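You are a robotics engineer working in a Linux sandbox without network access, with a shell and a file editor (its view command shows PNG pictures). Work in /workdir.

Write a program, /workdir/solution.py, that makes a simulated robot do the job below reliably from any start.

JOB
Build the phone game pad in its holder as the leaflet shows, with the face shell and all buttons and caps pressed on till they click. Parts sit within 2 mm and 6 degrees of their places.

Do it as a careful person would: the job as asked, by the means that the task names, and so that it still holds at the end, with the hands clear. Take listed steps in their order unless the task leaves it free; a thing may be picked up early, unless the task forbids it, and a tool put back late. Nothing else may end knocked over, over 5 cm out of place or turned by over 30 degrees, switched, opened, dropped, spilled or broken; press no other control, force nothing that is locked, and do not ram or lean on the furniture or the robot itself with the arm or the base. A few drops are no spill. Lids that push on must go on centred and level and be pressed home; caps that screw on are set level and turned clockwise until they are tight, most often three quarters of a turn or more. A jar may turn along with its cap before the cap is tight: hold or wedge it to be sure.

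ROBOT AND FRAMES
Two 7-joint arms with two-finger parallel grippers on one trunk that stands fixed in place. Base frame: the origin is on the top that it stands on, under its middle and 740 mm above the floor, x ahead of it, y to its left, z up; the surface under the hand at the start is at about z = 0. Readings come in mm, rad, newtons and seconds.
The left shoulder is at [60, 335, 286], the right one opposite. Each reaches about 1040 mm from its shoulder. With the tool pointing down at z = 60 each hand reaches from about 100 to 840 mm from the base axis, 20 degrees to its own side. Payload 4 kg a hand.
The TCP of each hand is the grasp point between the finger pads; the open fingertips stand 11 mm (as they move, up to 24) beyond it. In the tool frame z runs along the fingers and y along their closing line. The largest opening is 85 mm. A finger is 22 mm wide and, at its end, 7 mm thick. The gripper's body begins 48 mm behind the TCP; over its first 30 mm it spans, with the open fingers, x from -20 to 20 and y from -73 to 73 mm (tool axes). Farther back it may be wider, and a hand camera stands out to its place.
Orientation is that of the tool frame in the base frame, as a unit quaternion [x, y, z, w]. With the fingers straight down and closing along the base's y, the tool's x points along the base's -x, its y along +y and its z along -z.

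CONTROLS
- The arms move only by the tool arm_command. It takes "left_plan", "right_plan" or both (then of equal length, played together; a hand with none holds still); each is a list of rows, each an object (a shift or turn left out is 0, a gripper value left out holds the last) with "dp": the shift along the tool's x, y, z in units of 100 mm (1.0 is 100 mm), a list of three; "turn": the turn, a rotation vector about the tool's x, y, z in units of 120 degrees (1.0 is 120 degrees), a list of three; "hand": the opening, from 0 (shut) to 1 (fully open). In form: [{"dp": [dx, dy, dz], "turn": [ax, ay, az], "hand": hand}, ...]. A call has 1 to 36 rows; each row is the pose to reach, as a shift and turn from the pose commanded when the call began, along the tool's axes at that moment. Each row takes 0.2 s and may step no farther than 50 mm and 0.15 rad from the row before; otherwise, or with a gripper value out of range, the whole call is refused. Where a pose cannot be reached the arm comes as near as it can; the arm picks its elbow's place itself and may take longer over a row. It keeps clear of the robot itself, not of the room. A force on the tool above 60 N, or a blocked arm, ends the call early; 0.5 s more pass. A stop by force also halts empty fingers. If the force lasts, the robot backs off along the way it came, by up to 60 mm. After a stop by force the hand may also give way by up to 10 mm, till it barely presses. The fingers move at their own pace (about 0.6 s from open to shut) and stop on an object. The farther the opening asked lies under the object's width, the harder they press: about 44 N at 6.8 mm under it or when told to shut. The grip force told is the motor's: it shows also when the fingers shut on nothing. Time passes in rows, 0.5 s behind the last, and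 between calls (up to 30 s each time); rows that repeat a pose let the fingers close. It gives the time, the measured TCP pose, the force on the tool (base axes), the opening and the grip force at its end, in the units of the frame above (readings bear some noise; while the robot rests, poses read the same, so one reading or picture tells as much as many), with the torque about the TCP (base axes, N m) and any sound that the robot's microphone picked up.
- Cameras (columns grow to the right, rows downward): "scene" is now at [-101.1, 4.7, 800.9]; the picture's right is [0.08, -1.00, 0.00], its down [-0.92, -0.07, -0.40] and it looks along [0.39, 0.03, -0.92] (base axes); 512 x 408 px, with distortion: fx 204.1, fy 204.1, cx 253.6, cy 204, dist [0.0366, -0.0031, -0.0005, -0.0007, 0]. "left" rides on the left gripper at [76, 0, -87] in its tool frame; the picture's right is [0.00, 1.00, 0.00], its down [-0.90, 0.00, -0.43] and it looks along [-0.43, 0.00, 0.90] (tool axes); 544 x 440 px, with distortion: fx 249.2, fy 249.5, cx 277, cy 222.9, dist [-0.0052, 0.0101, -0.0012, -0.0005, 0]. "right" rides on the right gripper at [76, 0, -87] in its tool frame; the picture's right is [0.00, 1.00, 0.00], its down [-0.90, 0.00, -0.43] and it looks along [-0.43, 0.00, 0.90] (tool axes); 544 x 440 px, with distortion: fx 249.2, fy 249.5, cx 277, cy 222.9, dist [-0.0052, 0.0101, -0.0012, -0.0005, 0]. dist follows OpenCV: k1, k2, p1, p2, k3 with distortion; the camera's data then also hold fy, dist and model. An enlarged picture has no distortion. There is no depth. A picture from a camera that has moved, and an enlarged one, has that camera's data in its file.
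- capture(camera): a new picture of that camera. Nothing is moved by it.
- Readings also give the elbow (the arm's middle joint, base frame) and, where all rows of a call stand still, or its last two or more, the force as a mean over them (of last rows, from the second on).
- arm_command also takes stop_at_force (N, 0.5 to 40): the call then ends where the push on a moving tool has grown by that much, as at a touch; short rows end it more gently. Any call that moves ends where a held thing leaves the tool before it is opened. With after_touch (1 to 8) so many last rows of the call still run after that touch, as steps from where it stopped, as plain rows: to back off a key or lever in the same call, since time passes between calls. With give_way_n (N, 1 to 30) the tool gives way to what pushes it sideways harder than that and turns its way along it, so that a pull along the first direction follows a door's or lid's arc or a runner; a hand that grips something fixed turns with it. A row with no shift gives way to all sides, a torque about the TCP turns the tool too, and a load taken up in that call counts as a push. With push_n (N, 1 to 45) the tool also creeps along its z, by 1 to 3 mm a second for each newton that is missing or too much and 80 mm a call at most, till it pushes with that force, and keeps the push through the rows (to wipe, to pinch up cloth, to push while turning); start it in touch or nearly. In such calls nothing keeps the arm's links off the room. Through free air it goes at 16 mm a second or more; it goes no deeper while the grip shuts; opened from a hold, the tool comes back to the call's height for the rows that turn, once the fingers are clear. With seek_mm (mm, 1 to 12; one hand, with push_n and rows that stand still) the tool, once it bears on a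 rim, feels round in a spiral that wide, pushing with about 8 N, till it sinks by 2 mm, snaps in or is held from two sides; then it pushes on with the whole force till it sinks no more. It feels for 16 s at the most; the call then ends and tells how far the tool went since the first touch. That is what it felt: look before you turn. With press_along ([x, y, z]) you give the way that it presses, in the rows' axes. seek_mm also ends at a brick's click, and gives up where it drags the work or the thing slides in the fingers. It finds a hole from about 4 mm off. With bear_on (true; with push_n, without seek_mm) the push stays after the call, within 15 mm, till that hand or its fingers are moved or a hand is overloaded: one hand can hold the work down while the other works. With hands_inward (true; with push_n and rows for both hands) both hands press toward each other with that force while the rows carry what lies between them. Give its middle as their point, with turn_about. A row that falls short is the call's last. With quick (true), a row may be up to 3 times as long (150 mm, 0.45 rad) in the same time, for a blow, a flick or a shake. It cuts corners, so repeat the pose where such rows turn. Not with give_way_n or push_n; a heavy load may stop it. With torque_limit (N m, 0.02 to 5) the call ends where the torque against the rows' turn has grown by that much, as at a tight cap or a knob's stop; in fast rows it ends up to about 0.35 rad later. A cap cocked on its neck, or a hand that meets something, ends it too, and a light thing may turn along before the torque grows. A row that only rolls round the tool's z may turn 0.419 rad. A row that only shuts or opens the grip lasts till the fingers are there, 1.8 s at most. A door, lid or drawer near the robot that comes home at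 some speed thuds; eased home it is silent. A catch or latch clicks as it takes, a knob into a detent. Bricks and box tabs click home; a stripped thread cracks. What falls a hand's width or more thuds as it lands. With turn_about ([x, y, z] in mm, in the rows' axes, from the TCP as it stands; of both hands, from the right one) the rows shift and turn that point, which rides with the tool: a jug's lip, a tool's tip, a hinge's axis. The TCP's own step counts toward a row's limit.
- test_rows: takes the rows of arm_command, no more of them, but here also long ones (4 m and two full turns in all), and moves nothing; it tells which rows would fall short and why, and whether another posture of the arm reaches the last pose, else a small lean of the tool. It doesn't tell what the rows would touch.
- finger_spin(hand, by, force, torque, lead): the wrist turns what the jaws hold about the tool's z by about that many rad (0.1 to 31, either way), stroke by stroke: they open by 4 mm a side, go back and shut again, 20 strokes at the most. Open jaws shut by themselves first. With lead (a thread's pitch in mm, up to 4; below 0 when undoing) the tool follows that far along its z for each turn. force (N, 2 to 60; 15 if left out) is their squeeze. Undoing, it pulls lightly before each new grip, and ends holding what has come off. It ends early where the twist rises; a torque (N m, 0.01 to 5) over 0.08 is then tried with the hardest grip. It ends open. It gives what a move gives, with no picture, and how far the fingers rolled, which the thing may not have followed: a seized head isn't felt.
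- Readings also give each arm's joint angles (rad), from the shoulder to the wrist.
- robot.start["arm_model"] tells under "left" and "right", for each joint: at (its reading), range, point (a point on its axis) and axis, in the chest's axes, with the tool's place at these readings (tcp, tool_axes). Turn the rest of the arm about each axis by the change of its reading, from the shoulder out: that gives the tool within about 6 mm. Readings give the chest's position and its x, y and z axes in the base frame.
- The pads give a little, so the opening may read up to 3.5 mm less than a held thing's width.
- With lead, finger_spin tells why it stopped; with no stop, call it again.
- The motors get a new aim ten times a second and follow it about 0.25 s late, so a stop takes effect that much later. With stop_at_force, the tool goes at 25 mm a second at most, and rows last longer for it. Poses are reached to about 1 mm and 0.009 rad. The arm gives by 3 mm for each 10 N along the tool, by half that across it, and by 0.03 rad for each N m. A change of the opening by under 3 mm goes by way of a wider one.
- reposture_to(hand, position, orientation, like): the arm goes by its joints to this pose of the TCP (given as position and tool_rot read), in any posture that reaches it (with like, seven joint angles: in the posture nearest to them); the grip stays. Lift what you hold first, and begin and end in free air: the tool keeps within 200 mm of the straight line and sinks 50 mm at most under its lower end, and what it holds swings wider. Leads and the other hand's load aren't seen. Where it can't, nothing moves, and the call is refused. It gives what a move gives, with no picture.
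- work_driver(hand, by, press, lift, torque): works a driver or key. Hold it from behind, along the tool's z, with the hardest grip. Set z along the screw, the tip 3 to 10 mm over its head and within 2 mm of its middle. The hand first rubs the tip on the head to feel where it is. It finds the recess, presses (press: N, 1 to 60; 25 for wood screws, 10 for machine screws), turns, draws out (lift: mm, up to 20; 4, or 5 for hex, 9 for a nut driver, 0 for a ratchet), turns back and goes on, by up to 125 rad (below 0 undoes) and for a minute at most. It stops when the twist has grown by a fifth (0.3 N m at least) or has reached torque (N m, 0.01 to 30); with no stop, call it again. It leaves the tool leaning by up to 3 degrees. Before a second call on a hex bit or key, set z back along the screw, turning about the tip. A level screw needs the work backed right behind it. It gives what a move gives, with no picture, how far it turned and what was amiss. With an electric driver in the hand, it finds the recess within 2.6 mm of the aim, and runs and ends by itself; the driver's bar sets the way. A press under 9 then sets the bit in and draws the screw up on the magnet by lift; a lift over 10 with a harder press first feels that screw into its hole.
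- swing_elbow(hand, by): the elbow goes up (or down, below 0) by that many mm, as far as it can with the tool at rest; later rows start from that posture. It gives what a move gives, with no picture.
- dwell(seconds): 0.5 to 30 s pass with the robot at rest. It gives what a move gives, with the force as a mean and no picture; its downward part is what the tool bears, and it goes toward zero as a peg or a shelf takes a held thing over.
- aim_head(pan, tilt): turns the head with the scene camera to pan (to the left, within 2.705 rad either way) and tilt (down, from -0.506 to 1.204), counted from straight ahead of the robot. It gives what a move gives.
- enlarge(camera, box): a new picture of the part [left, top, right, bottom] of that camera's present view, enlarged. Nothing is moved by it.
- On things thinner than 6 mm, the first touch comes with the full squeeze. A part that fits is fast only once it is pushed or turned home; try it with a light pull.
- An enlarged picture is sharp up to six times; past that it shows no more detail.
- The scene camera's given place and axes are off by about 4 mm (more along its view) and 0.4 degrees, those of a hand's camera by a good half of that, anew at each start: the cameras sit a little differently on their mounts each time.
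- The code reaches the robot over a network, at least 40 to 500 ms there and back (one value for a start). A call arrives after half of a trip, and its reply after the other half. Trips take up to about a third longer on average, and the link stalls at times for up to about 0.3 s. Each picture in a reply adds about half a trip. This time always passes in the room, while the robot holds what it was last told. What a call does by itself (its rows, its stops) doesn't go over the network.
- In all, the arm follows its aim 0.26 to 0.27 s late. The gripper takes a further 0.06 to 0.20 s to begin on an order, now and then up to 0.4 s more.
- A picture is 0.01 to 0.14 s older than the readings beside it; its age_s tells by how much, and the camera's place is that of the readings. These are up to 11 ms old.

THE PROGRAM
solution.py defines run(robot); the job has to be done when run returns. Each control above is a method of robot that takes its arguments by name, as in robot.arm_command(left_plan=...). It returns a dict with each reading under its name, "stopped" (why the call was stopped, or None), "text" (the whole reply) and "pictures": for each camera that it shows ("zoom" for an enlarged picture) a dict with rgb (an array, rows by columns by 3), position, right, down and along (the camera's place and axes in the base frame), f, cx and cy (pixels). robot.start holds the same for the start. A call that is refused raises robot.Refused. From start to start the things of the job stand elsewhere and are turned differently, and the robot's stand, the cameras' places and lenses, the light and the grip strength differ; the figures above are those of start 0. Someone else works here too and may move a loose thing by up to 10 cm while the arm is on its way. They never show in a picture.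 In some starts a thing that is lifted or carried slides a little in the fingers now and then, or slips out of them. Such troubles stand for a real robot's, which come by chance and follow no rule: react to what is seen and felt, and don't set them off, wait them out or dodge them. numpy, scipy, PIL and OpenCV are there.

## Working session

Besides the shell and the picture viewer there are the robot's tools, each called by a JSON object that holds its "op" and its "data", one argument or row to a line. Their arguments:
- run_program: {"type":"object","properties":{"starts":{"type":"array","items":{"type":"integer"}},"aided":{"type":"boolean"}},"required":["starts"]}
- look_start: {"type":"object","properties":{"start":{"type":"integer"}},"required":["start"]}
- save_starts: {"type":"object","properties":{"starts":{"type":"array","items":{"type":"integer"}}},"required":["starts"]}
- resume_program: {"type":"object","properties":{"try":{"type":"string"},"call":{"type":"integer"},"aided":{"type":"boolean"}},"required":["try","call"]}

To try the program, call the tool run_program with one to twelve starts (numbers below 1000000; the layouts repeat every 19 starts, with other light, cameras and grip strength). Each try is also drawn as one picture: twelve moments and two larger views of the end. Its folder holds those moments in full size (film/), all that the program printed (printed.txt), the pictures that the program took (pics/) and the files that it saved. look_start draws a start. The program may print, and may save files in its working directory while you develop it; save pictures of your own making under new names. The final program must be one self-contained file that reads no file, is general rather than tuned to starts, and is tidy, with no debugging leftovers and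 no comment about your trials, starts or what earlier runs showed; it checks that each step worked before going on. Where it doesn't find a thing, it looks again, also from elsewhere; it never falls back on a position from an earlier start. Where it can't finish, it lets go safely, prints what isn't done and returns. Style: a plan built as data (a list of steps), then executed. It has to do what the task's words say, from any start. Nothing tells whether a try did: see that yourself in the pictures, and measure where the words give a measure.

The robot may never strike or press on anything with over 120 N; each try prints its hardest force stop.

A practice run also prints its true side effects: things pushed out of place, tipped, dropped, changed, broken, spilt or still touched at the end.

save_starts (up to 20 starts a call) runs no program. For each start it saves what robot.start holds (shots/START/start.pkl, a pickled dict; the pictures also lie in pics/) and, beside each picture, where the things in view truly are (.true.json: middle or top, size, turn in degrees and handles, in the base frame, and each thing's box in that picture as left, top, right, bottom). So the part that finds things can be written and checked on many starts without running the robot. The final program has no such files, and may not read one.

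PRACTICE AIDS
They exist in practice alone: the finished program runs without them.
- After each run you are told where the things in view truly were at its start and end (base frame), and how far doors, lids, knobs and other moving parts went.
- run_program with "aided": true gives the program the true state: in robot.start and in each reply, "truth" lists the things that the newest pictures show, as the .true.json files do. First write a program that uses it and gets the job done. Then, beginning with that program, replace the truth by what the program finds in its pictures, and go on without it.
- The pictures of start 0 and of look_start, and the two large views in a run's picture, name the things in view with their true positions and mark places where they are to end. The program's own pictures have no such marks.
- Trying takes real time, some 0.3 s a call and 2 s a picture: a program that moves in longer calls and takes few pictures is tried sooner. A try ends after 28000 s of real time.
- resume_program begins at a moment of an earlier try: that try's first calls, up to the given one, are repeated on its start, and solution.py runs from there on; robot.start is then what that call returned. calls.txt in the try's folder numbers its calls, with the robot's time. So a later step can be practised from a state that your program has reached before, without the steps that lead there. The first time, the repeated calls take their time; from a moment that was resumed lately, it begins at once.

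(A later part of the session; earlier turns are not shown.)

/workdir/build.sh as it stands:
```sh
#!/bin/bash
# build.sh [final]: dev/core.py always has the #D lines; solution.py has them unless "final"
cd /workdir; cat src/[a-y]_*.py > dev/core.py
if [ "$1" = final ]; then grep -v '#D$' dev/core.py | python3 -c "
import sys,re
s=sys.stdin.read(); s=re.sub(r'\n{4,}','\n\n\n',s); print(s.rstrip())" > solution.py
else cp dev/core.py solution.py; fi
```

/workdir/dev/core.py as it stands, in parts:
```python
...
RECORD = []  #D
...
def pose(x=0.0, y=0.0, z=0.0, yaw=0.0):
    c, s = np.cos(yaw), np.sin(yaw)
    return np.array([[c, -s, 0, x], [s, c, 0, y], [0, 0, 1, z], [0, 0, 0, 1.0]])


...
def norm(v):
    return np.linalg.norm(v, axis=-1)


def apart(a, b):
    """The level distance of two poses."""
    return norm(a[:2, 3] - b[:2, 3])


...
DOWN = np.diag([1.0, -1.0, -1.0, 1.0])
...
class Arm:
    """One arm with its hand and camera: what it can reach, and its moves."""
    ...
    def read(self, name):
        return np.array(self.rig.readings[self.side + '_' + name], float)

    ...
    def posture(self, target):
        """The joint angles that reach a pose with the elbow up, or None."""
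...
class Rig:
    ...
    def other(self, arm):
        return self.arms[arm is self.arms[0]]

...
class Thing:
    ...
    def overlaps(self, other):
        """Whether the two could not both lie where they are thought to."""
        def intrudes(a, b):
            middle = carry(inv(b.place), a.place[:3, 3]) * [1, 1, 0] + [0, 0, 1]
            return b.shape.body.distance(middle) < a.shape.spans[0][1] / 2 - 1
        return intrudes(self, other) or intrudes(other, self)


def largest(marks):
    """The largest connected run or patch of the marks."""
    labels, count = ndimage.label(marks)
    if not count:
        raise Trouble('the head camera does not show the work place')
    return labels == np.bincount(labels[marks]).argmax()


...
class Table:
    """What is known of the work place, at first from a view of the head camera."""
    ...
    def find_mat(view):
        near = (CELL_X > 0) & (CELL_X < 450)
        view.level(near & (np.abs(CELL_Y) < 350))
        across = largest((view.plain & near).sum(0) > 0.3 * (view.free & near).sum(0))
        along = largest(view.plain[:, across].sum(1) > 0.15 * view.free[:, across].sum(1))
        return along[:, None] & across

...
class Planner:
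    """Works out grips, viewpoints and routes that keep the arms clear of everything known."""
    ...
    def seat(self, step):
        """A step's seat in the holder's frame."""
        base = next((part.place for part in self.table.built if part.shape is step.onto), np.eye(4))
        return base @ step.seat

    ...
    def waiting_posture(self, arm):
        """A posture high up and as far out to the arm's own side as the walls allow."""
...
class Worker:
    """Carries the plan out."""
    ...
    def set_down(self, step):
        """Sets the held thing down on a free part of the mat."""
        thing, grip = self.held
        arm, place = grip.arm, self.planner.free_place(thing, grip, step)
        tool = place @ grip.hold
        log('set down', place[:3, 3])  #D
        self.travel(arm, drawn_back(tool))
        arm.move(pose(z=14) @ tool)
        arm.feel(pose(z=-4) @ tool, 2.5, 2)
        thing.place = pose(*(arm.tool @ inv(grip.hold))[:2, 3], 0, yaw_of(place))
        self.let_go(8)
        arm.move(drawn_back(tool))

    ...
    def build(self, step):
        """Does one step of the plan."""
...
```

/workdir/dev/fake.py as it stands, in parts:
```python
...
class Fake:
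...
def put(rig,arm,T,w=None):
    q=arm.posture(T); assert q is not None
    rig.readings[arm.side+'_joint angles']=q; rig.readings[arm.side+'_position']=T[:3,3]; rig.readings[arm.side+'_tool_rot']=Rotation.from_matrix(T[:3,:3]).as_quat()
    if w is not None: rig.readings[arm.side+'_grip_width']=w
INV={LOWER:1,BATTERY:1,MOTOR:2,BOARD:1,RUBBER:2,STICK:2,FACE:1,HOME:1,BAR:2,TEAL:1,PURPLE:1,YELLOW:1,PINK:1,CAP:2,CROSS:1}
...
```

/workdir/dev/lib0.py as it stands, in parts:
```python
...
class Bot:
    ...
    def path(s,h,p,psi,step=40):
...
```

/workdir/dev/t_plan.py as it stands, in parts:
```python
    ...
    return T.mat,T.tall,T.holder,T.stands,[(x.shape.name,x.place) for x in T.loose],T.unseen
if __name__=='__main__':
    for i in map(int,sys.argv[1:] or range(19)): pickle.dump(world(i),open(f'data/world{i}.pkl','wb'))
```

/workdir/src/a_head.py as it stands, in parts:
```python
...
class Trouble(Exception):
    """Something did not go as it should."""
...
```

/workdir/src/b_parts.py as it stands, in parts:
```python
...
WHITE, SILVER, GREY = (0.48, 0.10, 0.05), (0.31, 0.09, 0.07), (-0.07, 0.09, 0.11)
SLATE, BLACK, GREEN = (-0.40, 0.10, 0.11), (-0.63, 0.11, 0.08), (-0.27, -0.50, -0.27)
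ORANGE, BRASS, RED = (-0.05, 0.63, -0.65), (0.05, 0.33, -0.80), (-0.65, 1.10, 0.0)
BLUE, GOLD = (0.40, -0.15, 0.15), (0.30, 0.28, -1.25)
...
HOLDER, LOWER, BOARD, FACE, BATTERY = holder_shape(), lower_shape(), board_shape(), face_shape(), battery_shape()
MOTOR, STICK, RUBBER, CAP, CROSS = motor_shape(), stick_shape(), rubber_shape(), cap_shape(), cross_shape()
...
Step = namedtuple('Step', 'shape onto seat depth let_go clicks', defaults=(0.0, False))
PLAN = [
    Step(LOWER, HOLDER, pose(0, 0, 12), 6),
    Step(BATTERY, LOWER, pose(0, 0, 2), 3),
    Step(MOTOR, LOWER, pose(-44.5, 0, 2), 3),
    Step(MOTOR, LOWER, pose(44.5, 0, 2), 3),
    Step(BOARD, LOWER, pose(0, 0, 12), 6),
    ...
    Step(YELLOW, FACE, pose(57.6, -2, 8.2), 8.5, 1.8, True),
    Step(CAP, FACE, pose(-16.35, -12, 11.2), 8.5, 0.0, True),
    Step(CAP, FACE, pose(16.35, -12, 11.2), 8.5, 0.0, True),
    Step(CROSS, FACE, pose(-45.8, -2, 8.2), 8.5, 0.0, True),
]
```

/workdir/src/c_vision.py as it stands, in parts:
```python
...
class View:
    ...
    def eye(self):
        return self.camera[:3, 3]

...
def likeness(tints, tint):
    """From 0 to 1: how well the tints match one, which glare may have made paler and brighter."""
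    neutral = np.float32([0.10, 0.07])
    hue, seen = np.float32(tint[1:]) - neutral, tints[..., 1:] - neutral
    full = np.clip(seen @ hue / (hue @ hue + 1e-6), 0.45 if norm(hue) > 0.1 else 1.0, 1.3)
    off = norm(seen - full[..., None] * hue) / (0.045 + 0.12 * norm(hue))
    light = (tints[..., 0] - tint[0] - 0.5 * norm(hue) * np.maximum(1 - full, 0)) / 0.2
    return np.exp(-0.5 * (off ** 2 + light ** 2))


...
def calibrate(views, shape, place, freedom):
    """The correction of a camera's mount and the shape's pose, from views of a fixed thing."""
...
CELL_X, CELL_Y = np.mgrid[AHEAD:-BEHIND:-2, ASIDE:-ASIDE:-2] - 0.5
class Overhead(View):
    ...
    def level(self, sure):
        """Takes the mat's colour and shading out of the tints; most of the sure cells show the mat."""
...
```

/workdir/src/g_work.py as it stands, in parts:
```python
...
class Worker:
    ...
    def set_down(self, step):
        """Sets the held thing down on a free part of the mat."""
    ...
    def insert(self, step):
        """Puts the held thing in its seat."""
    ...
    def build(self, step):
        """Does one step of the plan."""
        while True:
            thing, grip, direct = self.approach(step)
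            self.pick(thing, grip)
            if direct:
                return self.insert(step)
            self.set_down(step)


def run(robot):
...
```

View /workdir/tmp/a.png

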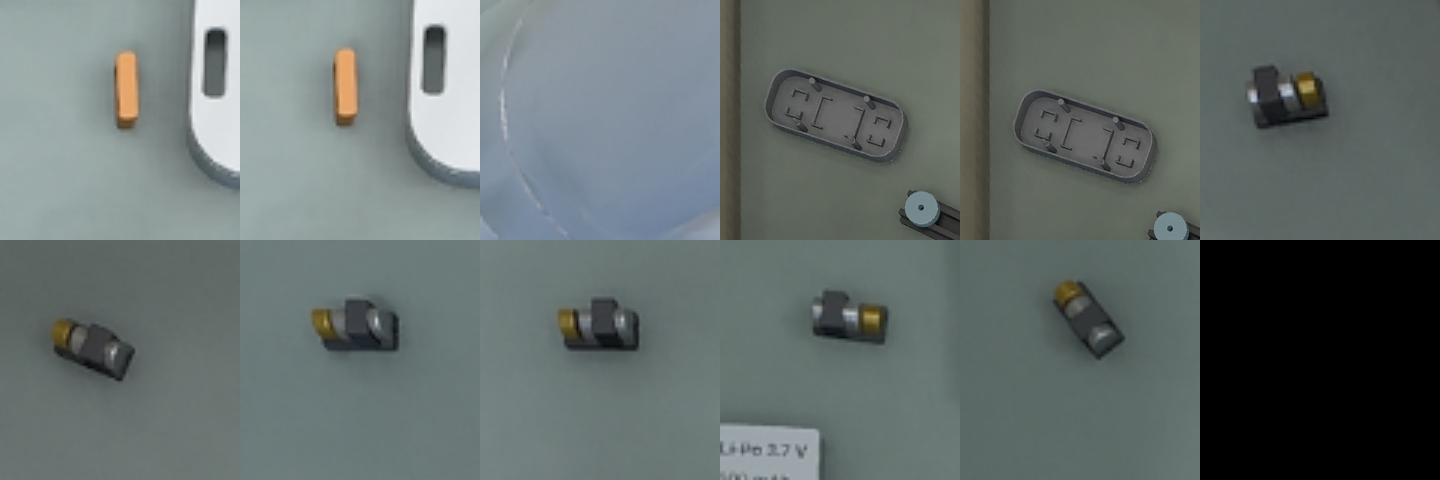

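```bash
cd /workdir; python3 - <<'E'
def sub(f,a,b):
    s=open('/workdir/src/'+f).read(); assert a in s,(f,a); open('/workdir/src/'+f,'w').write(s.replace(a,b))
sub('b_parts.py','(-0.63, 0.11, 0.08)','(-0.68, 0.11, 0.08)')
sub('b_parts.py','(0.05, 0.33, -0.80)','(-0.15, 0.32, -0.75)')
sub('c_vision.py','''np.maximum(1 - full, 0)) / 0.2
''','''np.maximum(1 - full, 0)) / (0.24 + 0.1 * norm(hue))
''')
sub('e_table.py','''        return intrudes(self, other) or intrudes(other, self)''','''        twins = self.shape is other.shape and apart(self.place, other.place) < 15
        return twins or intrudes(self, other) or intrudes(other, self)''')
sub('e_table.py','''        near = (CELL_X > 0) & (CELL_X < 450)
        view.level(near & (np.abs(CELL_Y) < 350))
        across = largest((view.plain & near).sum(0) > 0.3 * (view.free & near).sum(0))
''','''        near = (CELL_X > 0) & (CELL_X < 650)
        view.level(near & (CELL_X < 450) & (np.abs(CELL_Y) < 350))
        across = (view.plain & near).sum(0) > 0.25 * (view.free & near).sum(0) + 3
        across = largest(ndimage.binary_closing(ndimage.binary_opening(across, iterations=5), iterations=15))
''')
E
./build.sh
cat > dev/t_dry.py <<'E'
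from fake import *
import core,time
SH={s.name:s for s in INV}
def dry(i,verbose=False):
    mat,tall,holder,stands,loose,unseen=pickle.load(open(f'data/world{i}.pkl','rb'))
    W=Worker(Fake(i)); T=Table.__new__(Table); T.mat,T.tall,T.holder,T.stands,T.unseen=mat,tall,holder,stands,unseen; T.built=[];T.mistaken=[]
    T.loose=[Thing(SH[n],P) for n,P in loose]; W.table=T; W.planner=Planner(W.rig,T); rig=W.rig; clock=[0]; ev=[]
    def swing(a,q,t):
        clock[0]+=np.abs(q-a.joints).max()/.4+1; rig.readings[a.side+'_joint angles']=q; setp(a,t)
    def setp(a,t): rig.readings[a.side+'_position']=t[:3,3]; rig.readings[a.side+'_tool_rot']=Rotation.from_matrix(t[:3,:3]).as_quat()
    def send(a,poses,width=None,**k):
        clock[0]+=.2*len(poses)+.7; q=a.posture(poses[-1]); 
        if q is not None: rig.readings[a.side+'_joint angles']=q
        setp(a,poses[-1])
        if width is not None: rig.readings[a.side+'_grip_width']=width+(3 if W.held is None and getattr(W,'closing',0) else 0)
    Arm.swing=swing; Arm.send=send; W.inspect=lambda a,t:True; W.in_hand=lambda:None
    op=W.pick
    def pick(t,g):
        W.closing=1; op(t,g); W.closing=0
    W.pick=pick
    Arm.look=lambda a,p:None; core.fit=lambda v,s,p,*a:(p,1); core.RECORD.append(())
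    core.calibrate=lambda v,s,p,f:(np.eye(4),p,0)
    core.log=(lambda *w:print(*w) if w[0] in('grip','set down') else 0) if verbose else (lambda *w:None)
    for a in rig.arms:
        put(rig,a,pose(330,a.base[1],430)@DOWN); a.parked=a.joints
    for a in rig.arms: a.parked=W.planner.waiting_posture(a)
    for a in rig.arms[::-1]: W.calibrate(a)
    ap=W.approach
    def approach(step):
        t,g,d=ap(step); tilt=np.degrees(np.arccos(-g.hold[2,2]))
        ev.append(g.arm.side[0].upper()+('' if d else '*%s(t%d)'%(t.shape.name[:5],tilt))+('' if g.opening-g.width>9 else '!')); return t,g,d
    W.approach=approach
    t0=time.time()
    for st in PLAN:
        if verbose: print('---',st.shape.name,'%.1f'%(time.time()-t0))
        try: W.build(st)
        except Trouble as e: ev.append('[FAIL %s: %s]'%(st.shape.name,e)); W.held=None; T.built.append(Thing(st.shape,W.planner.seat(st)))
    print(i,'sim %d s cpu %d s'%(clock[0],time.time()-t0),' '.join(ev),flush=True)
if __name__=='__main__':
    v='-v' in sys.argv
    for i in [int(a) for a in sys.argv[1:] if a!='-v']: dry(i,v)
E
sed -i 's/<20\]/<26]/' dev/t_plan.py
(python3 dev/t_plan.py 0 1 2 3 4 5 6 7 8 9 > tmp/o1 2>&1 &  python3 dev/t_plan.py 10 11 12 13 14 15 16 17 18 > tmp/o2 2>&1; wait); cat tmp/o1 tmp/o2 | sed 's/array//g' | grep -v low;  grep -h low tmp/o1 tmp/o2 | sed 's/array//g' | cut -c1-120;  timeout 250 python3 dev/t_dry.py -v 0
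```

```text
0 mat 755.5 -601.5 604.5 holder [305.  45.] -90.0 leaf 430.0 19 20 []
1 mat 705.5 -597.5 596.5 holder [257.  39.] -90.0 leaf 426.0 19 20 []
2 mat 747.5 -605.5 606.5 holder [301. 145.] -90.0 leaf 432.0 19 20 []
3 mat 751.5 -604.5 599.5 holder [307. -12.] -90.0 leaf 430.0 20 20 []
4 mat 745.5 -603.5 600.5 holder [ 299. -171.] -90.0 leaf 430.0 17 20 []
   MISSED thumb cap [177.0, -444.0, 7.0]
5 mat 759.5 -602.5 597.5 holder [311.  38.] -90.0 leaf 430.0 18 20 []
   yaw home button 9
6 mat 747.5 -600.5 601.5 holder [301. -60.] -90.0 leaf 430.0 20 20 []
7 mat 739.5 -598.5 593.5 holder [297.  88.] -90.0 leaf 426.0 18 20 []
8 mat 699.5 -600.5 595.5 holder [256.  82.] -90.0 leaf 426.0 20 20 []
9 mat 733.5 -592.5 591.5 holder [ 297. -164.] -90.0 leaf 427.0 17 20 []
10 mat 757.5 -605.5 594.5 holder [315.  37.] -92.3 leaf 430.0 20 20 []
11 mat 741.5 -597.5 596.5 holder [299. 141.] -90.0 leaf 426.0 19 20 []
12 mat 747.5 -599.5 596.5 holder [303.  37.] -90.0 leaf 428.0 20 20 []
13 mat 751.5 -599.5 598.5 holder [307.  47.] -90.0 leaf 430.0 20 20 []
14 mat 753.5 -595.5 600.5 holder [309. -61.] -90.0 leaf 426.0 20 20 []
15 mat 747.5 -597.5 594.5 holder [303. -61.] -90.0 leaf 426.0 20 20 []
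16 mat 689.5 -603.5 598.5 holder [244. 185.] -90.0 leaf 428.0 17 19 ['rumble motor']
   MISSED rumble motor [572.0, 451.0, 5.0]
17 mat 745.5 -596.5 597.5 holder [303.  34.] -90.0 leaf 426.0 20 20 []
   yaw home button 9
18 mat 733.5 -596.5 589.5 holder [291.  34.] -90.0 leaf 422.0 19 20 []
   low [('0.56', 'lower shell'), ('0.60', 'rumble motor')] rej [('0.27', 'contact rubber', ([464., 552.])), ('0.16', 'th
   low [('0.47', 'direction cross'), ('0.59', 'rumble motor')] rej [('0.25', 'contact rubber', ([415.,   7.])), ('0.11',
   low [('0.55', 'direction cross'), ('0.59', 'rumble motor')] rej [('0.28', 'contact rubber', ([409., 209.])), ('0.13',
   low [('0.61', 'rumble motor'), ('0.67', 'battery')] rej [('0.32', 'contact rubber', ([183.,  19.])), ('0.10', 'circui
   low [('0.39', 'thumb cap'), ('0.59', 'rumble motor')] rej [('0.27', 'contact rubber', ([ 410., -210.])), ('0.20', 'sh
   low [('0.61', 'lower shell'), ('0.63', 'direction cross')] rej [('0.28', 'contact rubber', ([200., 386.])), ('0.07', 
   low [('0.60', 'rumble motor'), ('0.60', 'lower shell')] rej [('0.31', 'contact rubber', ([315., 250.])), ('0.17', 'ci
   low [('0.57', 'lower shell'), ('0.66', 'rumble motor')] rej [('0.23', 'contact rubber', ([462., -28.])), ('0.20', 'ci
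   low [('0.58', 'rumble motor'), ('0.61', 'lower shell')] rej [('0.31', 'contact rubber', ([257., 289.])), ('0.12', 'ci
   low [('0.52', 'rumble motor'), ('0.61', 'lower shell')] rej [('0.29', 'contact rubber', ([278.,  11.])), ('0.20', 'st
   low [('0.57', 'lower shell'), ('0.59', 'rumble motor')] rej [('0.30', 'contact rubber', ([234., 205.])), ('0.13', 'st
   low [('0.62', 'lower shell'), ('0.63', 'rumble motor')] rej [('0.25', 'contact rubber', ([227., 371.])), ('0.22', 'st
   low [('0.49', 'direction cross'), ('0.61', 'lower shell')] rej [('0.26', 'contact rubber', ([407., -73.])), ('0.13', 
   low [('0.59', 'lower shell'), ('0.63', 'direction cross')] rej [('0.28', 'contact rubber', ([142., 336.])), ('0.14', 
   low [('0.59', 'rumble motor'), ('0.62', 'rumble motor')] rej [('0.27', 'contact rubber', ([193., 283.])), ('0.11', 'c
   low [('0.50', 'lower shell'), ('0.57', 'rumble motor')] rej [('0.26', 'contact rubber', ([459.,  18.])), ('0.10', 'ci
   low [('0.58', 'direction cross'), ('0.60', 'rumble motor')] rej [('0.32', 'rumble motor', ([401., 605.])), ('0.10', '
   low [('0.57', 'rumble motor'), ('0.58', 'rumble motor')] rej [('0.28', 'contact rubber', ([286., 461.])), ('0.16', 'c
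   low [('0.60', 'lower shell'), ('0.61', 'rumble motor')] rej [('0.30', 'contact rubber', ([219., 416.])), ('0.26', 'ye
--- lower shell 0.0
grip right direct [148.   112.    86.19] 36.000420918299426 opening 70 hold [ 0.    0.   21.19 -0.   -0.   -3.14]
--- battery 0.6
grip left direct [462.   546.    91.43] 8.00042091829941 opening 37.7 hold [ 0.    0.   26.43 -0.   -0.   -3.14]
--- rumble motor 1.1
grip left direct [541. 331.  92.] 54.0 opening 22 hold [ 0.    0.   27.    0.    0.    1.57]
--- rumble motor 2.0
grip left direct [438. 478.  92.] -40.99999999999999 opening 22 hold [ 0.    0.   27.    0.    0.    1.57]
--- circuit board 2.6
grip left direct [366.  258.   94.8] 61.00042091829942 opening 65 hold [ 0.    0.   18.8  -0.   -0.   -3.14]
--- contact rubber 3.1
grip left direct [304.15 407.35 100.46] 167.00045599482436 opening 43 hold [-5.8  -1.55 24.46 -0.   -0.   -2.88]
--- contact rubber 4.1
grip left direct [345.3  460.18 100.46] 152.00038584177446 opening 43 hold [ 5.8  -1.55 24.46  0.    0.    2.88]
--- stick module 5.0
grip left direct [485.72 -23.46  92.3 ] 125.00042091829941 opening 26 hold [ 3.    0.   27.3  -0.   -0.   -3.14]
--- stick module 5.4
grip left direct [466.3  393.32  92.3 ] 154.0004209182994 opening 26 hold [-3.   -0.   27.3  -0.   -0.   -3.14]
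--- face shell 5.7
grip left direct [ 265.   -238.     88.69] 34.00000000000001 opening 70 hold [ 0.    0.   23.69  0.    0.    0.  ]
--- home button 6.2
grip left direct [412.  -47.   94.8] -41.00000000000001 opening 18 hold [ 0.   0.  29.8  0.   0.   0. ]
--- shoulder bar 6.7
grip left direct [399.   89.   95.8] -102.00000000000001 opening 16 hold [ 0.   0.  30.8  0.   0.   0. ]
--- shoulder bar 7.0
grip right direct [ 390.  -385.    95.8] -2.9995790817005914 opening 16 hold [ 0.    0.   30.8  -0.   -0.   -3.14]
--- purple button 7.5
grip right direct [ 270.09 -118.73   95.8 ] 14.00024553567463 opening 20 hold [ 0.78 -2.9  30.8   0.    0.    1.83]
--- teal button 8.4
grip right direct [477.16  43.62  95.8 ] -59.999894770425186 opening 20 hold [ 0.    0.   30.8   0.    0.    0.79]
--- pink button 9.2
grip right direct [ 339.1  -394.78   95.8 ] -44.999719387800425 opening 20 hold [ 1.5  -2.6  30.8   0.    0.    2.09]
--- yellow button 10.3
grip right direct [ 347.56 -365.54   95.8 ] 25.000420918299397 opening 20 hold [ 6.    0.   30.8  -0.   -0.   -3.14]
--- thumb cap 10.9
grip right direct [ 313.  -384.    97.3] 16.000420918299408 opening 28 hold [ 0.    0.   32.3  -0.   -0.   -3.14]
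--- thumb cap 13.4
grip right relay [ 203.75 -490.18   90.12] -98.9999298469501 opening 28 hold [-2.14 -1.23 27.34 -0.07  0.26  0.52]
set down [ 303.5 -140.5    0. ]
grip right direct [ 303.5 -140.5   97.3] -53.999894770425165 opening 28 hold [ 0.    0.   32.3   0.    0.    0.79]
--- direction cross 17.6
grip right relay [448.  -93.   90.3] -66.99978954085029 opening 35 hold [ 0.    0.   25.3   0.    0.    1.57]
set down [447.5   3.5   0. ]
grip left relay [447.5   3.5  90.3] -157.0 opening 35 hold [ 0.   0.  25.3  0.   0.   0. ]
set down [447.5   3.5   0. ]
grip left relay [447.5   3.5  90.3] -157.0 opening 35 hold [ 0.   0.  25.3  0.   0.   0. ]
set down [447.5   3.5   0. ]
grip left relay [447.5   3.5  90.3] -157.0 opening 35 hold [ 0.   0.  25.3  0.   0.   0. ]
set down [447.5   3.5   0. ]
grip left relay [447.5   3.5  90.3] -157.0 opening 35 hold [ 0.   0.  25.3  0.   0.   0. ]
set down [447.5   3.5   0. ]
grip left relay [447.5   3.5  90.3] -157.0 opening 35 hold [ 0.   0.  25.3  0.   0.   0. ]
set down [447.5   3.5   0. ]
grip left relay [447.5   3.5  90.3] -157.0 opening 35 hold [ 0.   0.  25.3  0.   0.   0. ]
set down [447.5   3.5   0. ]
grip left relay [447.5   3.5  90.3] -157.0 opening 35 hold [ 0.   0.  25.3  0.   0.   0. ]
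set down [447.5   3.5   0. ]
grip left relay [447.5   3.5  90.3] -157.0 opening 35 hold [ 0.   0.  25.3  0.   0.   0. ]
set down [447.5   3.5   0. ]
grip left relay [447.5   3.5  90.3] -157.0 opening 35 hold [ 0.   0.  25.3  0.   0.   0. ]
set down [447.5   3.5   0. ]
grip left relay [447.5   3.5  90.3] -157.0 opening 35 hold [ 0.   0.  25.3  0.   0.   0. ]
set down [447.5   3.5   0. ]
grip left relay [447.5   3.5  90.3] -157.0 opening 35 hold [ 0.   0.  25.3  0.   0.   0. ]
set down [447.5   3.5   0. ]
grip left relay [447.5   3.5  90.3] -157.0 opening 35 hold [ 0.   0.  25.3  0.   0.   0. ]
set down [447.5   3.5   0. ]
grip left relay [447.5   3.5  90.3] -157.0 opening 35 hold [ 0.   0.  25.3  0.   0.   0. ]
set down [447.5   3.5   0. ]
grip left relay [447.5   3.5  90.3] -157.0 opening 35 hold [ 0.   0.  25.3  0.   0.   0. ]
set down [447.5   3.5   0. ]
grip left relay [447.5   3.5  90.3] -157.0 opening 35 hold [ 0.   0.  25.3  0.   0.   0. ]
set down [447.5   3.5   0. ]
grip left relay [447.5   3.5  90.3] -157.0 opening 35 hold [ 0.   0.  25.3  0.   0.   0. ]
set down [447.5   3.5   0. ]
grip left relay [447.5   3.5  90.3] -157.0 opening 35 hold [ 0.   0.  25.3  0.   0.   0. ]
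set down [447.5   3.5   0. ]
grip left relay [447.5   3.5  90.3] -157.0 opening 35 hold [ 0.   0.  25.3  0.   0.   0. ]
set down [447.5   3.5   0. ]
grip left relay [447.5   3.5  90.3] -157.0 opening 35 hold [ 0.   0.  25.3  0.   0.   0. ]
set down [447.5   3.5   0. ]
grip left relay [447.5   3.5  90.3] -157.0 opening 35 hold [ 0.   0.  25.3  0.   0.   0. ]
set down [447.5   3.5   0. ]
grip left relay [447.5   3.5  90.3] -157.0 opening 35 hold [ 0.   0.  25.3  0.   0.   0. ]
set down [447.5   3.5   0. ]
grip left relay [447.5   3.5  90.3] -157.0 opening 35 hold [ 0.   0.  25.3  0.   0.   0. ]
set down [447.5   3.5   0. ]
grip left relay [447.5   3.5  90.3] -157.0 opening 35 hold [ 0.   0.  25.3  0.   0.   0. ]
set down [447.5   3.5   0. ]
grip left relay [447.5   3.5  90.3] -157.0 opening 35 hold [ 0.   0.  25.3  0.   0.   0. ]
set down [447.5   3.5   0. ]
grip left relay [447.5   3.5  90.3] -157.0 opening 35 hold [ 0.   0.  25.3  0.   0.   0. ]
set down [447.5   3.5   0. ]
grip left relay [447.5   3.5  90.3] -157.0 opening 35 hold [ 0.   0.  25.3  0.   0.   0. ]
set down [447.5   3.5   0. ]
grip left relay [447.5   3.5  90.3] -157.0 opening 35 hold [ 0.   0.  25.3  0.   0.   0. ]
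set down [447.5   3.5   0. ]
grip left relay [447.5   3.5  90.3] -157.0 opening 35 hold [ 0.   0.  25.3  0.   0.   0. ]
set down [447.5   3.5   0. ]
grip left relay [447.5   3.5  90.3] -157.0 opening 35 hold [ 0.   0.  25.3  0.   0.   0. ]
set down [447.5   3.5   0. ]
grip left relay [447.5   3.5  90.3] -157.0 opening 35 hold [ 0.   0.  25.3  0.   0.   0. ]
set down [447.5   3.5   0. ]
grip left relay [447.5   3.5  90.3] -157.0 opening 35 hold [ 0.   0.  25.3  0.   0.   0. ]
set down [447.5   3.5   0. ]
grip left relay [447.5   3.5  90.3] -157.0 opening 35 hold [ 0.   0.  25.3  0.   0.   0. ]
set down [447.5   3.5   0. ]
grip left relay [447.5   3.5  90.3] -157.0 opening 35 hold [ 0.   0.  25.3  0.   0.   0. ]
set down [447.5   3.5   0. ]
grip left relay [447.5   3.5  90.3] -157.0 opening 35 hold [ 0.   0.  25.3  0.   0.   0. ]
set down [447.5   3.5   0. ]
grip left relay [447.5   3.5  90.3] -157.0 opening 35 hold [ 0.   0.  25.3  0.   0.   0. ]
set down [447.5   3.5   0. ]
grip left relay [447.5   3.5  90.3] -157.0 opening 35 hold [ 0.   0.  25.3  0.   0.   0. ]
set down [447.5   3.5   0. ]
grip left relay [447.5   3.5  90.3] -157.0 opening 35 hold [ 0.   0.  25.3  0.   0.   0. ]
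set down [447.5   3.5   0. ]
grip left relay [447.5   3.5  90.3] -157.0 opening 35 hold [ 0.   0.  25.3  0.   0.   0. ]
set down [447.5   3.5   0. ]
grip left relay [447.5   3.5  90.3] -157.0 opening 35 hold [ 0.   0.  25.3  0.   0.   0. ]
set down [447.5   3.5   0. ]
grip left relay [447.5   3.5  90.3] -157.0 opening 35 hold [ 0.   0.  25.3  0.   0.   0. ]
set down [447.5   3.5   0. ]
grip left relay [447.5   3.5  90.3] -157.0 opening 35 hold [ 0.   0.  25.3  0.   0.   0. ]
set down [447.5   3.5   0. ]
grip left relay [447.5   3.5  90.3] -157.0 opening 35 hold [ 0.   0.  25.3  0.   0.   0. ]
set down [447.5   3.5   0. ]
grip left relay [447.5   3.5  90.3] -157.0 opening 35 hold [ 0.   0.  25.3  0.   0.   0. ]
set down [447.5   3.5   0. ]
grip left relay [447.5   3.5  90.3] -157.0 opening 35 hold [ 0.   0.  25.3  0.   0.   0. ]
set down [447.5   3.5   0. ]
grip left relay [447.5   3.5  90.3] -157.0 opening 35 hold [ 0.   0.  25.3  0.   0.   0. ]
set down [447.5   3.5   0. ]
grip left relay [447.5   3.5  90.3] -157.0 opening 35 hold [ 0.   0.  25.3  0.   0.   0. ]
set down [447.5   3.5   0. ]
grip left relay [447.5   3.5  90.3] -157.0 opening 35 hold [ 0.   0.  25.3  0.   0.   0. ]
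set down [447.5   3.5   0. ]
grip left relay [447.5   3.5  90.3] -157.0 opening 35 hold [ 0.   0.  25.3  0.   0.   0. ]
set down [447.5   3.5   0. ]
grip left relay [447.5   3.5  90.3] -157.0 opening 35 hold [ 0.   0.  25.3  0.   0.   0. ]
set down [447.5   3.5   0. ]
grip left relay [447.5   3.5  90.3] -157.0 opening 35 hold [ 0.   0.  25.3  0.   0.   0. ]
set down [447.5   3.5   0. ]
grip left relay [447.5   3.5  90.3] -157.0 opening 35 hold [ 0.   0.  25.3  0.   0.   0. ]
set down [447.5   3.5   0. ]
grip left relay [447.5   3.5  90.3] -157.0 opening 35 hold [ 0.   0.  25.3  0.   0.   0. ]
set down [447.5   3.5   0. ]
grip left relay [447.5   3.5  90.3] -157.0 opening 35 hold [ 0.   0.  25.3  0.   0.   0. ]
set down [447.5   3.5   0. ]
grip left relay [447.5   3.5  90.3] -157.0 opening 35 hold [ 0.   0.  25.3  0.   0.   0. ]
set down [447.5   3.5   0. ]
grip left relay [447.5   3.5  90.3] -157.0 opening 35 hold [ 0.   0.  25.3  0.   0.   0. ]
set down [447.5   3.5   0. ]
grip left relay [447.5   3.5  90.3] -157.0 opening 35 hold [ 0.   0.  25.3  0.   0.   0. ]
set down [447.5   3.5   0. ]
grip left relay [447.5   3.5  90.3] -157.0 opening 35 hold [ 0.   0.  25.3  0.   0.   0. ]
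set down [447.5   3.5   0. ]
grip left relay [447.5   3.5  90.3] -157.0 opening 35 hold [ 0.   0.  25.3  0.   0.   0. ]
set down [447.5   3.5   0. ]
grip left relay [447.5   3.5  90.3] -157.0 opening 35 hold [ 0.   0.  25.3  0.   0.   0. ]
set down [447.5   3.5   0. ]
grip left relay [447.5   3.5  90.3] -157.0 opening 35 hold [ 0.   0.  25.3  0.   0.   0. ]
set down [447.5   3.5   0. ]
grip left relay [447.5   3.5  90.3] -157.0 opening 35 hold [ 0.   0.  25.3  0.   0.   0. ]
set down [447.5   3.5   0. ]
grip left relay [447.5   3.5  90.3] -157.0 opening 35 hold [ 0.   0.  25.3  0.   0.   0. ]
set down [447.5   3.5   0. ]
grip left relay [447.5   3.5  90.3] -157.0 opening 35 hold [ 0.   0.  25.3  0.   0.   0. ]
set down [447.5   3.5   0. ]
grip left relay [447.5   3.5  90.3] -157.0 opening 35 hold [ 0.   0.  25.3  0.   0.   0. ]
set down [447.5   3.5   0. ]
grip left relay [447.5   3.5  90.3] -157.0 opening 35 hold [ 0.   0.  25.3  0.   0.   0. ]
set down [447.5   3.5   0. ]
grip left relay [447.5   3.5  90.3] -157.0 opening 35 hold [ 0.   0.  25.3  0.   0.   0. ]
set down [447.5   3.5   0. ]
grip left relay [447.5   3.5  90.3] -157.0 opening 35 hold [ 0.   0.  25.3  0.   0.   0. ]
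set down [447.5   3.5   0. ]
grip left relay [447.5   3.5  90.3] -157.0 opening 35 hold [ 0.   0.  25.3  0.   0.   0. ]
set down [447.5   3.5   0. ]
grip left relay [447.5   3.5  90.3] -157.0 opening 35 hold [ 0.   0.  25.3  0.   0.   0. ]
set down [447.5   3.5   0. ]
grip left relay [447.5   3.5  90.3] -157.0 opening 35 hold [ 0.   0.  25.3  0.   0.   0. ]
set down [447.5   3.5   0. ]
grip left relay [447.5   3.5  90.3] -157.0 opening 35 hold [ 0.   0.  25.3  0.   0.   0. ]
set down [447.5   3.5   0. ]
grip left relay [447.5   3.5  90.3] -157.0 opening 35 hold [ 0.   0.  25.3  0.   0.   0. ]
set down [447.5   3.5   0. ]
grip left relay [447.5   3.5  90.3] -157.0 opening 35 hold [ 0.   0.  25.3  0.   0.   0. ]
set down [447.5   3.5   0. ]
grip left relay [447.5   3.5  90.3] -157.0 opening 35 hold [ 0.   0.  25.3  0.   0.   0. ]
set down [447.5   3.5   0. ]
grip left relay [447.5   3.5  90.3] -157.0 opening 35 hold [ 0.   0.  25.3  0.   0.   0. ]
set down [447.5   3.5   0. ]
grip left relay [447.5   3.5  90.3] -157.0 opening 35 hold [ 0.   0.  25.3  0.   0.   0. ]
set down [447.5   3.5   0. ]
grip left relay [447.5   3.5  90.3] -157.0 opening 35 hold [ 0.   0.  25.3  0.   0.   0. ]
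set down [447.5   3.5   0. ]
grip left relay [447.5   3.5  90.3] -157.0 opening 35 hold [ 0.   0.  25.3  0.   0.   0. ]
set down [447.5   3.5   0. ]
grip left relay [447.5   3.5  90.3] -157.0 opening 35 hold [ 0.   0.  25.3  0.   0.   0. ]
set down [447.5   3.5   0. ]
grip left relay [447.5   3.5  90.3] -157.0 opening 35 hold [ 0.   0.  25.3  0.   0.   0. ]
set down [447.5   3.5   0. ]
grip left relay [447.5   3.5  90.3] -157.0 opening 35 hold [ 0.   0.  25.3  0.   0.   0. ]
set down [447.5   3.5   0. ]
grip left relay [447.5   3.5  90.3] -157.0 opening 35 hold [ 0.   0.  25.3  0.   0.   0. ]
set down [447.5   3.5   0. ]
grip left relay [447.5   3.5  90.3] -157.0 opening 35 hold [ 0.   0.  25.3  0.   0.   0. ]
set down [447.5   3.5   0. ]
grip left relay [447.5   3.5  90.3] -157.0 opening 35 hold [ 0.   0.  25.3  0.   0.   0. ]
set down [447.5   3.5   0. ]
grip left relay [447.5   3.5  90.3] -157.0 opening 35 hold [ 0.   0.  25.3  0.   0.   0. ]
set down [447.5   3.5   0. ]
grip left relay [447.5   3.5  90.3] -157.0 opening 35 hold [ 0.   0.  25.3  0.   0.   0. ]
set down [447.5   3.5   0. ]
grip left relay [447.5   3.5  90.3] -157.0 opening 35 hold [ 0.   0.  25.3  0.   0.   0. ]
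set down [447.5   3.5   0. ]
grip left relay [447.5   3.5  90.3] -157.0 opening 35 hold [ 0.   0.  25.3  0.   0.   0. ]
set down [447.5   3.5   0. ]
grip left relay [447.5   3.5  90.3] -157.0 opening 35 hold [ 0.   0.  25.3  0.   0.   0. ]
set down [447.5   3.5   0. ]
grip left relay [447.5   3.5  90.3] -157.0 opening 35 hold [ 0.   0.  25.3  0.   0.   0. ]
set down [447.5   3.5   0. ]
grip left relay [447.5   3.5  90.3] -157.0 opening 35 hold [ 0.   0.  25.3  0.   0.   0. ]
set down [447.5   3.5   0. ]
grip left relay [447.5   3.5  90.3] -157.0 opening 35 hold [ 0.   0.  25.3  0.   0.   0. ]
set down [447.5   3.5   0. ]
grip left relay [447.5   3.5  90.3] -157.0 opening 35 hold [ 0.   0.  25.3  0.   0.   0. ]
set down [447.5   3.5   0. ]
grip left relay [447.5   3.5  90.3] -157.0 opening 35 hold [ 0.   0.  25.3  0.   0.   0. ]
set down [447.5   3.5   0. ]
grip left relay [447.5   3.5  90.3] -157.0 opening 35 hold [ 0.   0.  25.3  0.   0.   0. ]
set down [447.5   3.5   0. ]
grip left relay [447.5   3.5  90.3] -157.0 opening 35 hold [ 0.   0.  25.3  0.   0.   0. ]
set down [447.5   3.5   0. ]
grip left relay [447.5   3.5  90.3] -157.0 opening 35 hold [ 0.   0.  25.3  0.   0.   0. ]
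set down [447.5   3.5   0. ]
grip left relay [447.5   3.5  90.3] -157.0 opening 35 hold [ 0.   0.  25.3  0.   0.   0. ]
set down [447.5   3.5   0. ]
grip left relay [447.5   3.5  90.3] -157.0 opening 35 hold [ 0.   0.  25.3  0.   0.   0. ]
set down [447.5   3.5   0. ]
grip left relay [447.5   3.5  90.3] -157.0 opening 35 hold [ 0.   0.  25.3  0.   0.   0. ]
set down [447.5   3.5   0. ]
grip left relay [447.5   3.5  90.3] -157.0 opening 35 hold [ 0.   0.  25.3  0.   0.   0. ]
set down [447.5   3.5   0. ]
grip left relay [447.5   3.5  90.3] -157.0 opening 35 hold [ 0.   0.  25.3  0.   0.   0. ]
set down [447.5   3.5   0. ]
grip left relay [447.5   3.5  90.3] -157.0 opening 35 hold [ 0.   0.  25.3  0.   0.   0. ]
set down [447.5   3.5   0. ]
grip left relay [447.5   3.5  90.3] -157.0 opening 35 hold [ 0.   0.  25.3  0.   0.   0. ]
set down [447.5   3.5   0. ]
grip left relay [447.5   3.5  90.3] -157.0 opening 35 hold [ 0.   0.  25.3  0.   0.   0. ]
set down [447.5   3.5   0. ]
grip left relay [447.5   3.5  90.3] -157.0 opening 35 hold [ 0.   0.  25.3  0.   0.   0. ]
set down [447.5   3.5   0. ]
grip left relay [447.5   3.5  90.3] -157.0 opening 35 hold [ 0.   0.  25.3  0.   0.   0. ]
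set down [447.5   3.5   0. ]
grip left relay [447.5   3.5  90.3] -157.0 opening 35 hold [ 0.   0.  25.3  0.   0.   0. ]
set down [447.5   3.5   0. ]
grip left relay [447.5   3.5  90.3] -157.0 opening 35 hold [ 0.   0.  25.3  0.   0.   0. ]
set down [447.5   3.5   0. ]
grip left relay [447.5   3.5  90.3] -157.0 opening 35 hold [ 0.   0.  25.3  0.   0.   0. ]
set down [447.5   3.5   0. ]
grip left relay [447.5   3.5  90.3] -157.0 opening 35 hold [ 0.   0.  25.3  0.   0.   0. ]
set down [447.5   3.5   0. ]
grip left relay [447.5   3.5  90.3] -157.0 opening 35 hold [ 0.   0.  25.3  0.   0.   0. ]
set down [447.5   3.5   0. ]
grip left relay [447.5   3.5  90.3] -157.0 opening 35 hold [ 0.   0.  25.3  0.   0.   0. ]
set down [447.5   3.5   0. ]
grip
```

```bash
cd /workdir; cat > dev/ed.py <<'E'
def sub(f,a,b,n=None):
    s=open('/workdir/src/'+f).read(); assert a in s,(f,a); assert n or s.count(a)==1,(f,a,s.count(a)); open('/workdir/src/'+f,'w').write(s.replace(a,b))
E
python3 - <<'E'
import sys; sys.path.insert(0,'dev')
from ed import sub
sub('b_parts.py',"    Step(CROSS, FACE, pose(-45.8, -2, 8.2), 8.5, 0.0, True),\n","")
sub('b_parts.py',"    Step(CAP, FACE, pose(-16.35","    Step(CROSS, FACE, pose(-45.8, -2, 8.2), 8.5, 0.0, True),\n    Step(CAP, FACE, pose(-16.35")
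sub('g_work.py',"        while True:\n            thing, grip, direct = self.approach(step)","        for _ in range(3):\n            thing, grip, direct = self.approach(step)")
sub('g_work.py',"            self.set_down(step)\n","            self.set_down(step)\n        raise Trouble('no grip serves')\n")
E
./build.sh; (timeout 500 python3 dev/t_dry.py 0 1 2 3 4 5 6 7 8 9 > tmp/o1 2>&1 &  timeout 500 python3 dev/t_dry.py 10 11 12 13 14 15 16 17 18 > tmp/o2 2>&1; wait); cat tmp/o1 tmp/o2 | head -40 | cut -c1-400
```

```text
0 sim 783 s cpu 20 s R L L L L L L L L L L L R R R R R R R R*thumb(t14) R
1 sim 795 s cpu 23 s R R R R*rumbl(t0) [FAIL rumble motor: the right arm finds no way there] R L L L R R R L R*shoul(t25) R L L L L L L L
2 sim 855 s cpu 20 s L L L L*rumbl(t25) R L L L R L L*face (t0) L L L R*shoul(t14) R R R R L L L R
3 sim 832 s cpu 21 s L L R L L L L R L*stick(t14) L R L L L L R L R R L L
4 sim 806 s cpu 22 s R R L L L L L L L L L R R*shoul(t14) R R L R R R R R
5 sim 817 s cpu 18 s L L*batte(t25) R L L L L L L L L L L R*shoul(t42) R R R R*pink (t14) R R R R R
6 sim 843 s cpu 19 s L L R L L L L R L*stick(t14) L L R R L*shoul(t14) L R R R R R R R
7 sim 832 s cpu 17 s L L L L*rumbl(t14) R R L L R L*stick(t25) R R L L L L L L L L L L
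8 sim 839 s cpu 18 s R R L L L L L R L*stick(t14) R R R L L R R R R R R L
9 sim 770 s cpu 17 s L L L L L L L L L R R L R [FAIL shoulder bar: the right arm finds no way there] R*purpl(t14) R R L L R R R
10 sim 785 s cpu 19 s L R R R R L L L L L L L L L L L L*yello(t14) L R R R
11 sim 830 s cpu 20 s L L*batte(t25) R R L L L L L L*stick(t14) L L L L L L L L L L L L
12 sim 832 s cpu 17 s R R L L L L L L R L*face (t0) R R L L L L L L L L R
13 sim 843 s cpu 22 s L R*batte(t14) R R L L L L L L L L L R R L R R R R L*thumb(t14) L
14 sim 823 s cpu 32 s L R R R R L L L R L R R R R R R R R R R*thumb(t14) L
15 sim 815 s cpu 17 s L L L L L L L L R L R*home (t42) L L R L L R R R R R
16 sim 986 s cpu 27 s L L L*rumbl(t14) R L*rumbl(t35) L L L*conta(t0) R L L*stick(t25) R L*stick(t0) R R L L L*shoul(t14) L L L L L R R L
17 sim 835 s cpu 16 s L L L L L L L R L*stick(t14) L L R R L*shoul(t14) L L L L R R R L
18 sim 848 s cpu 17 s L L*batte(t14) R R L L L L L L L L L R L R R L*yello(t14) L L L R
```

{"op": "run_program", "data": {
  "starts": [0]
}}

```text
start 0: the program crashed; ended at 466 s after 336 calls; force stops 0; side effects: none; picture: runs/010_start0/film.png
truly, at the start (base frame, mm): lower shell middle [148.0, 112.0, 9.0], turned -144.0 degrees; pad battery middle [462.0, 546.0, 4.0], turned -172.0 degrees; circuit board middle [366.0, 258.0, 14.0], turned -119.0 degrees; rumble motor middle [541.0, 331.0, 5.0], turned -36.0 degrees; stick module middle [484.0, -21.0, 8.0], turned -55.0 degrees; contact rubber middle [340.0, 463.0, 14.0], turned -118.0 degrees; rumble motor middle [438.0, 478.0, 5.0], turned -131.0 degrees; stick module middle [469.0, 392.0, 8.0], turned -26.0 degrees; contact rubber middle [310.0, 406.0, 14.0], turned -118.0 degrees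; face shell middle [265.0, -238.0, 8.0], turned 34.0 degrees; shoulder bar middle [399.0, 89.0, 6.0], turned 78.0 degrees; shoulder bar middle [390.0, -385.0, 6.0], turned -3.0 degrees; direction cross middle [448.0, -93.0, 7.0], turned -157.0 degrees; home button middle [412.0, -47.0, 6.0], turned 139.0 degrees; play button middle [273.0, -118.0, 6.0], turned 44.0 degrees; play button middle [353.0, -363.0, 6.0], turned -5.0 degrees
truly, at the end (base frame, mm): lower shell middle [302.0, 38.0, 21.0], turned -90.0 degrees; pad battery middle [302.0, 38.0, 18.0], turned -91.0 degrees; circuit board middle [303.0, 38.0, 28.0], turned -90.0 degrees; rumble motor middle [303.0, 83.0, 19.0], turned -90.0 degrees; stick module middle [291.0, 55.0, 35.0], turned -90.0 degrees; contact rubber middle [301.0, -8.0, 29.0], turned 167.0 degrees; rumble motor middle [302.0, -6.0, 19.0], turned -90.0 degrees; stick module middle [469.0, 317.0, 8.0], turned -37.0 degrees; contact rubber middle [301.0, 84.0, 29.0], turned -179.0 degrees; face shell middle [265.0, -238.0, 8.0], turned 34.0 degrees; shoulder bar middle [399.0, 89.0, 6.0], turned 78.0 degrees; thumb cap middle [313.0, -384.0, 7.0], turned -179.0 degrees; shoulder bar middle [390.0, -385.0, 6.0], turned -3.0 degrees; thumb cap middle [206.0, -476.0, 7.0], turned -129.0 degrees; direction cross middle [448.0, -93.0, 7.0], turned -157.0 degrees; home button middle [412.0, -47.0, 6.0], turned 139.0 degrees
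  ] -25.15 moved 4.04 share 0.94
  >> {"left joints allow a turn about the tool's z of": [3.491, -4.712]}
  >> {"left joints allow a turn about the tool's z of": [3.491, -4.712]}
  >> {"left joints allow a turn about the tool's z of": [3.491, -4.712]}
  >> {"left joints allow a turn about the tool's z of": [3.491, -4.712]}
  >> {"left joints allow a turn about the tool's z of": [3.491, -4.712]}
  >> {"left joints allow a turn about the tool's z of": [3.491, -4.712]}
  >> {"left joints allow a turn about the tool's z of": [3.491, -4.712]}
  >> {"left joints allow a turn about the tool's z of": [3.491, -4.712]}
  >> {"left joints allow a turn about the tool's z of": [3.491, -4.712]}
  at grip [-0.34  0.35  1.3   0.09 -0.14  0.03] [ 0.7  0.9 -0.5]
  >> {'left_mean force': [0.11, -0.31, 0.03], 'right_mean force': [-0.02, 0.18, 0.02], "left joints allow a turn about the tool's z of": [3.491, -4.712]}
  shut 15.90 25.4 [-0.3 -1.2  0.3] [-0.46 -0.15  1.   -0.11  0.02  0.14]
  >> {"left joints allow a turn about the tool's z of": [3.491, -4.712]}
  >> {"left joints allow a turn about the tool's z of": [3.491, -4.712]}
  >> {'6.04 times; it has an f, cx and cy of its own': ''}
  in hand 45 [-0.38 -0.75  0.    0.   -0.   -0.37] share 0.96 width 15.90
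  >> {'stopped (left hand)': 'the held thing left the tool; the commanded pose is now the measured one'}
  >> stopped stopped (left hand): the held thing left the tool; the commanded pose is now the measured one
Traceback (most recent call last):
  File "solution.py", line 1471, in run
    worker.build(step)
    ~~~~~~~~~~~~^^^^^^
  File "solution.py", line 1460, in build
    return self.insert(step)
           ~~~~~~~~~~~^^^^^^
  File "solution.py", line 1422, in insert
    self.travel(arm, drawn_back(tool, 40))
    ~~~~~~~~~~~^^^^^^^^^^^^^^^^^^^^^^^^^^^
  File "solution.py", line 1197, in travel
    self.drive(arm, target)
    ~~~~~~~~~~^^^^^^^^^^^^^
  File "solution.py", line 1208, in drive
    arm.swing(route[-1], target)
    ~~~~~~~~~^^^^^^^^^^^^^^^^^^^
  File "solution.py", line 782, in swing
    raise Trouble('the %s arm stopped: %s' % (self.side, reply['stopped']))
<run_path>.Trouble: the left arm stopped: stopped (left hand): the held thing left the tool; the commanded pose is now the measured one
```

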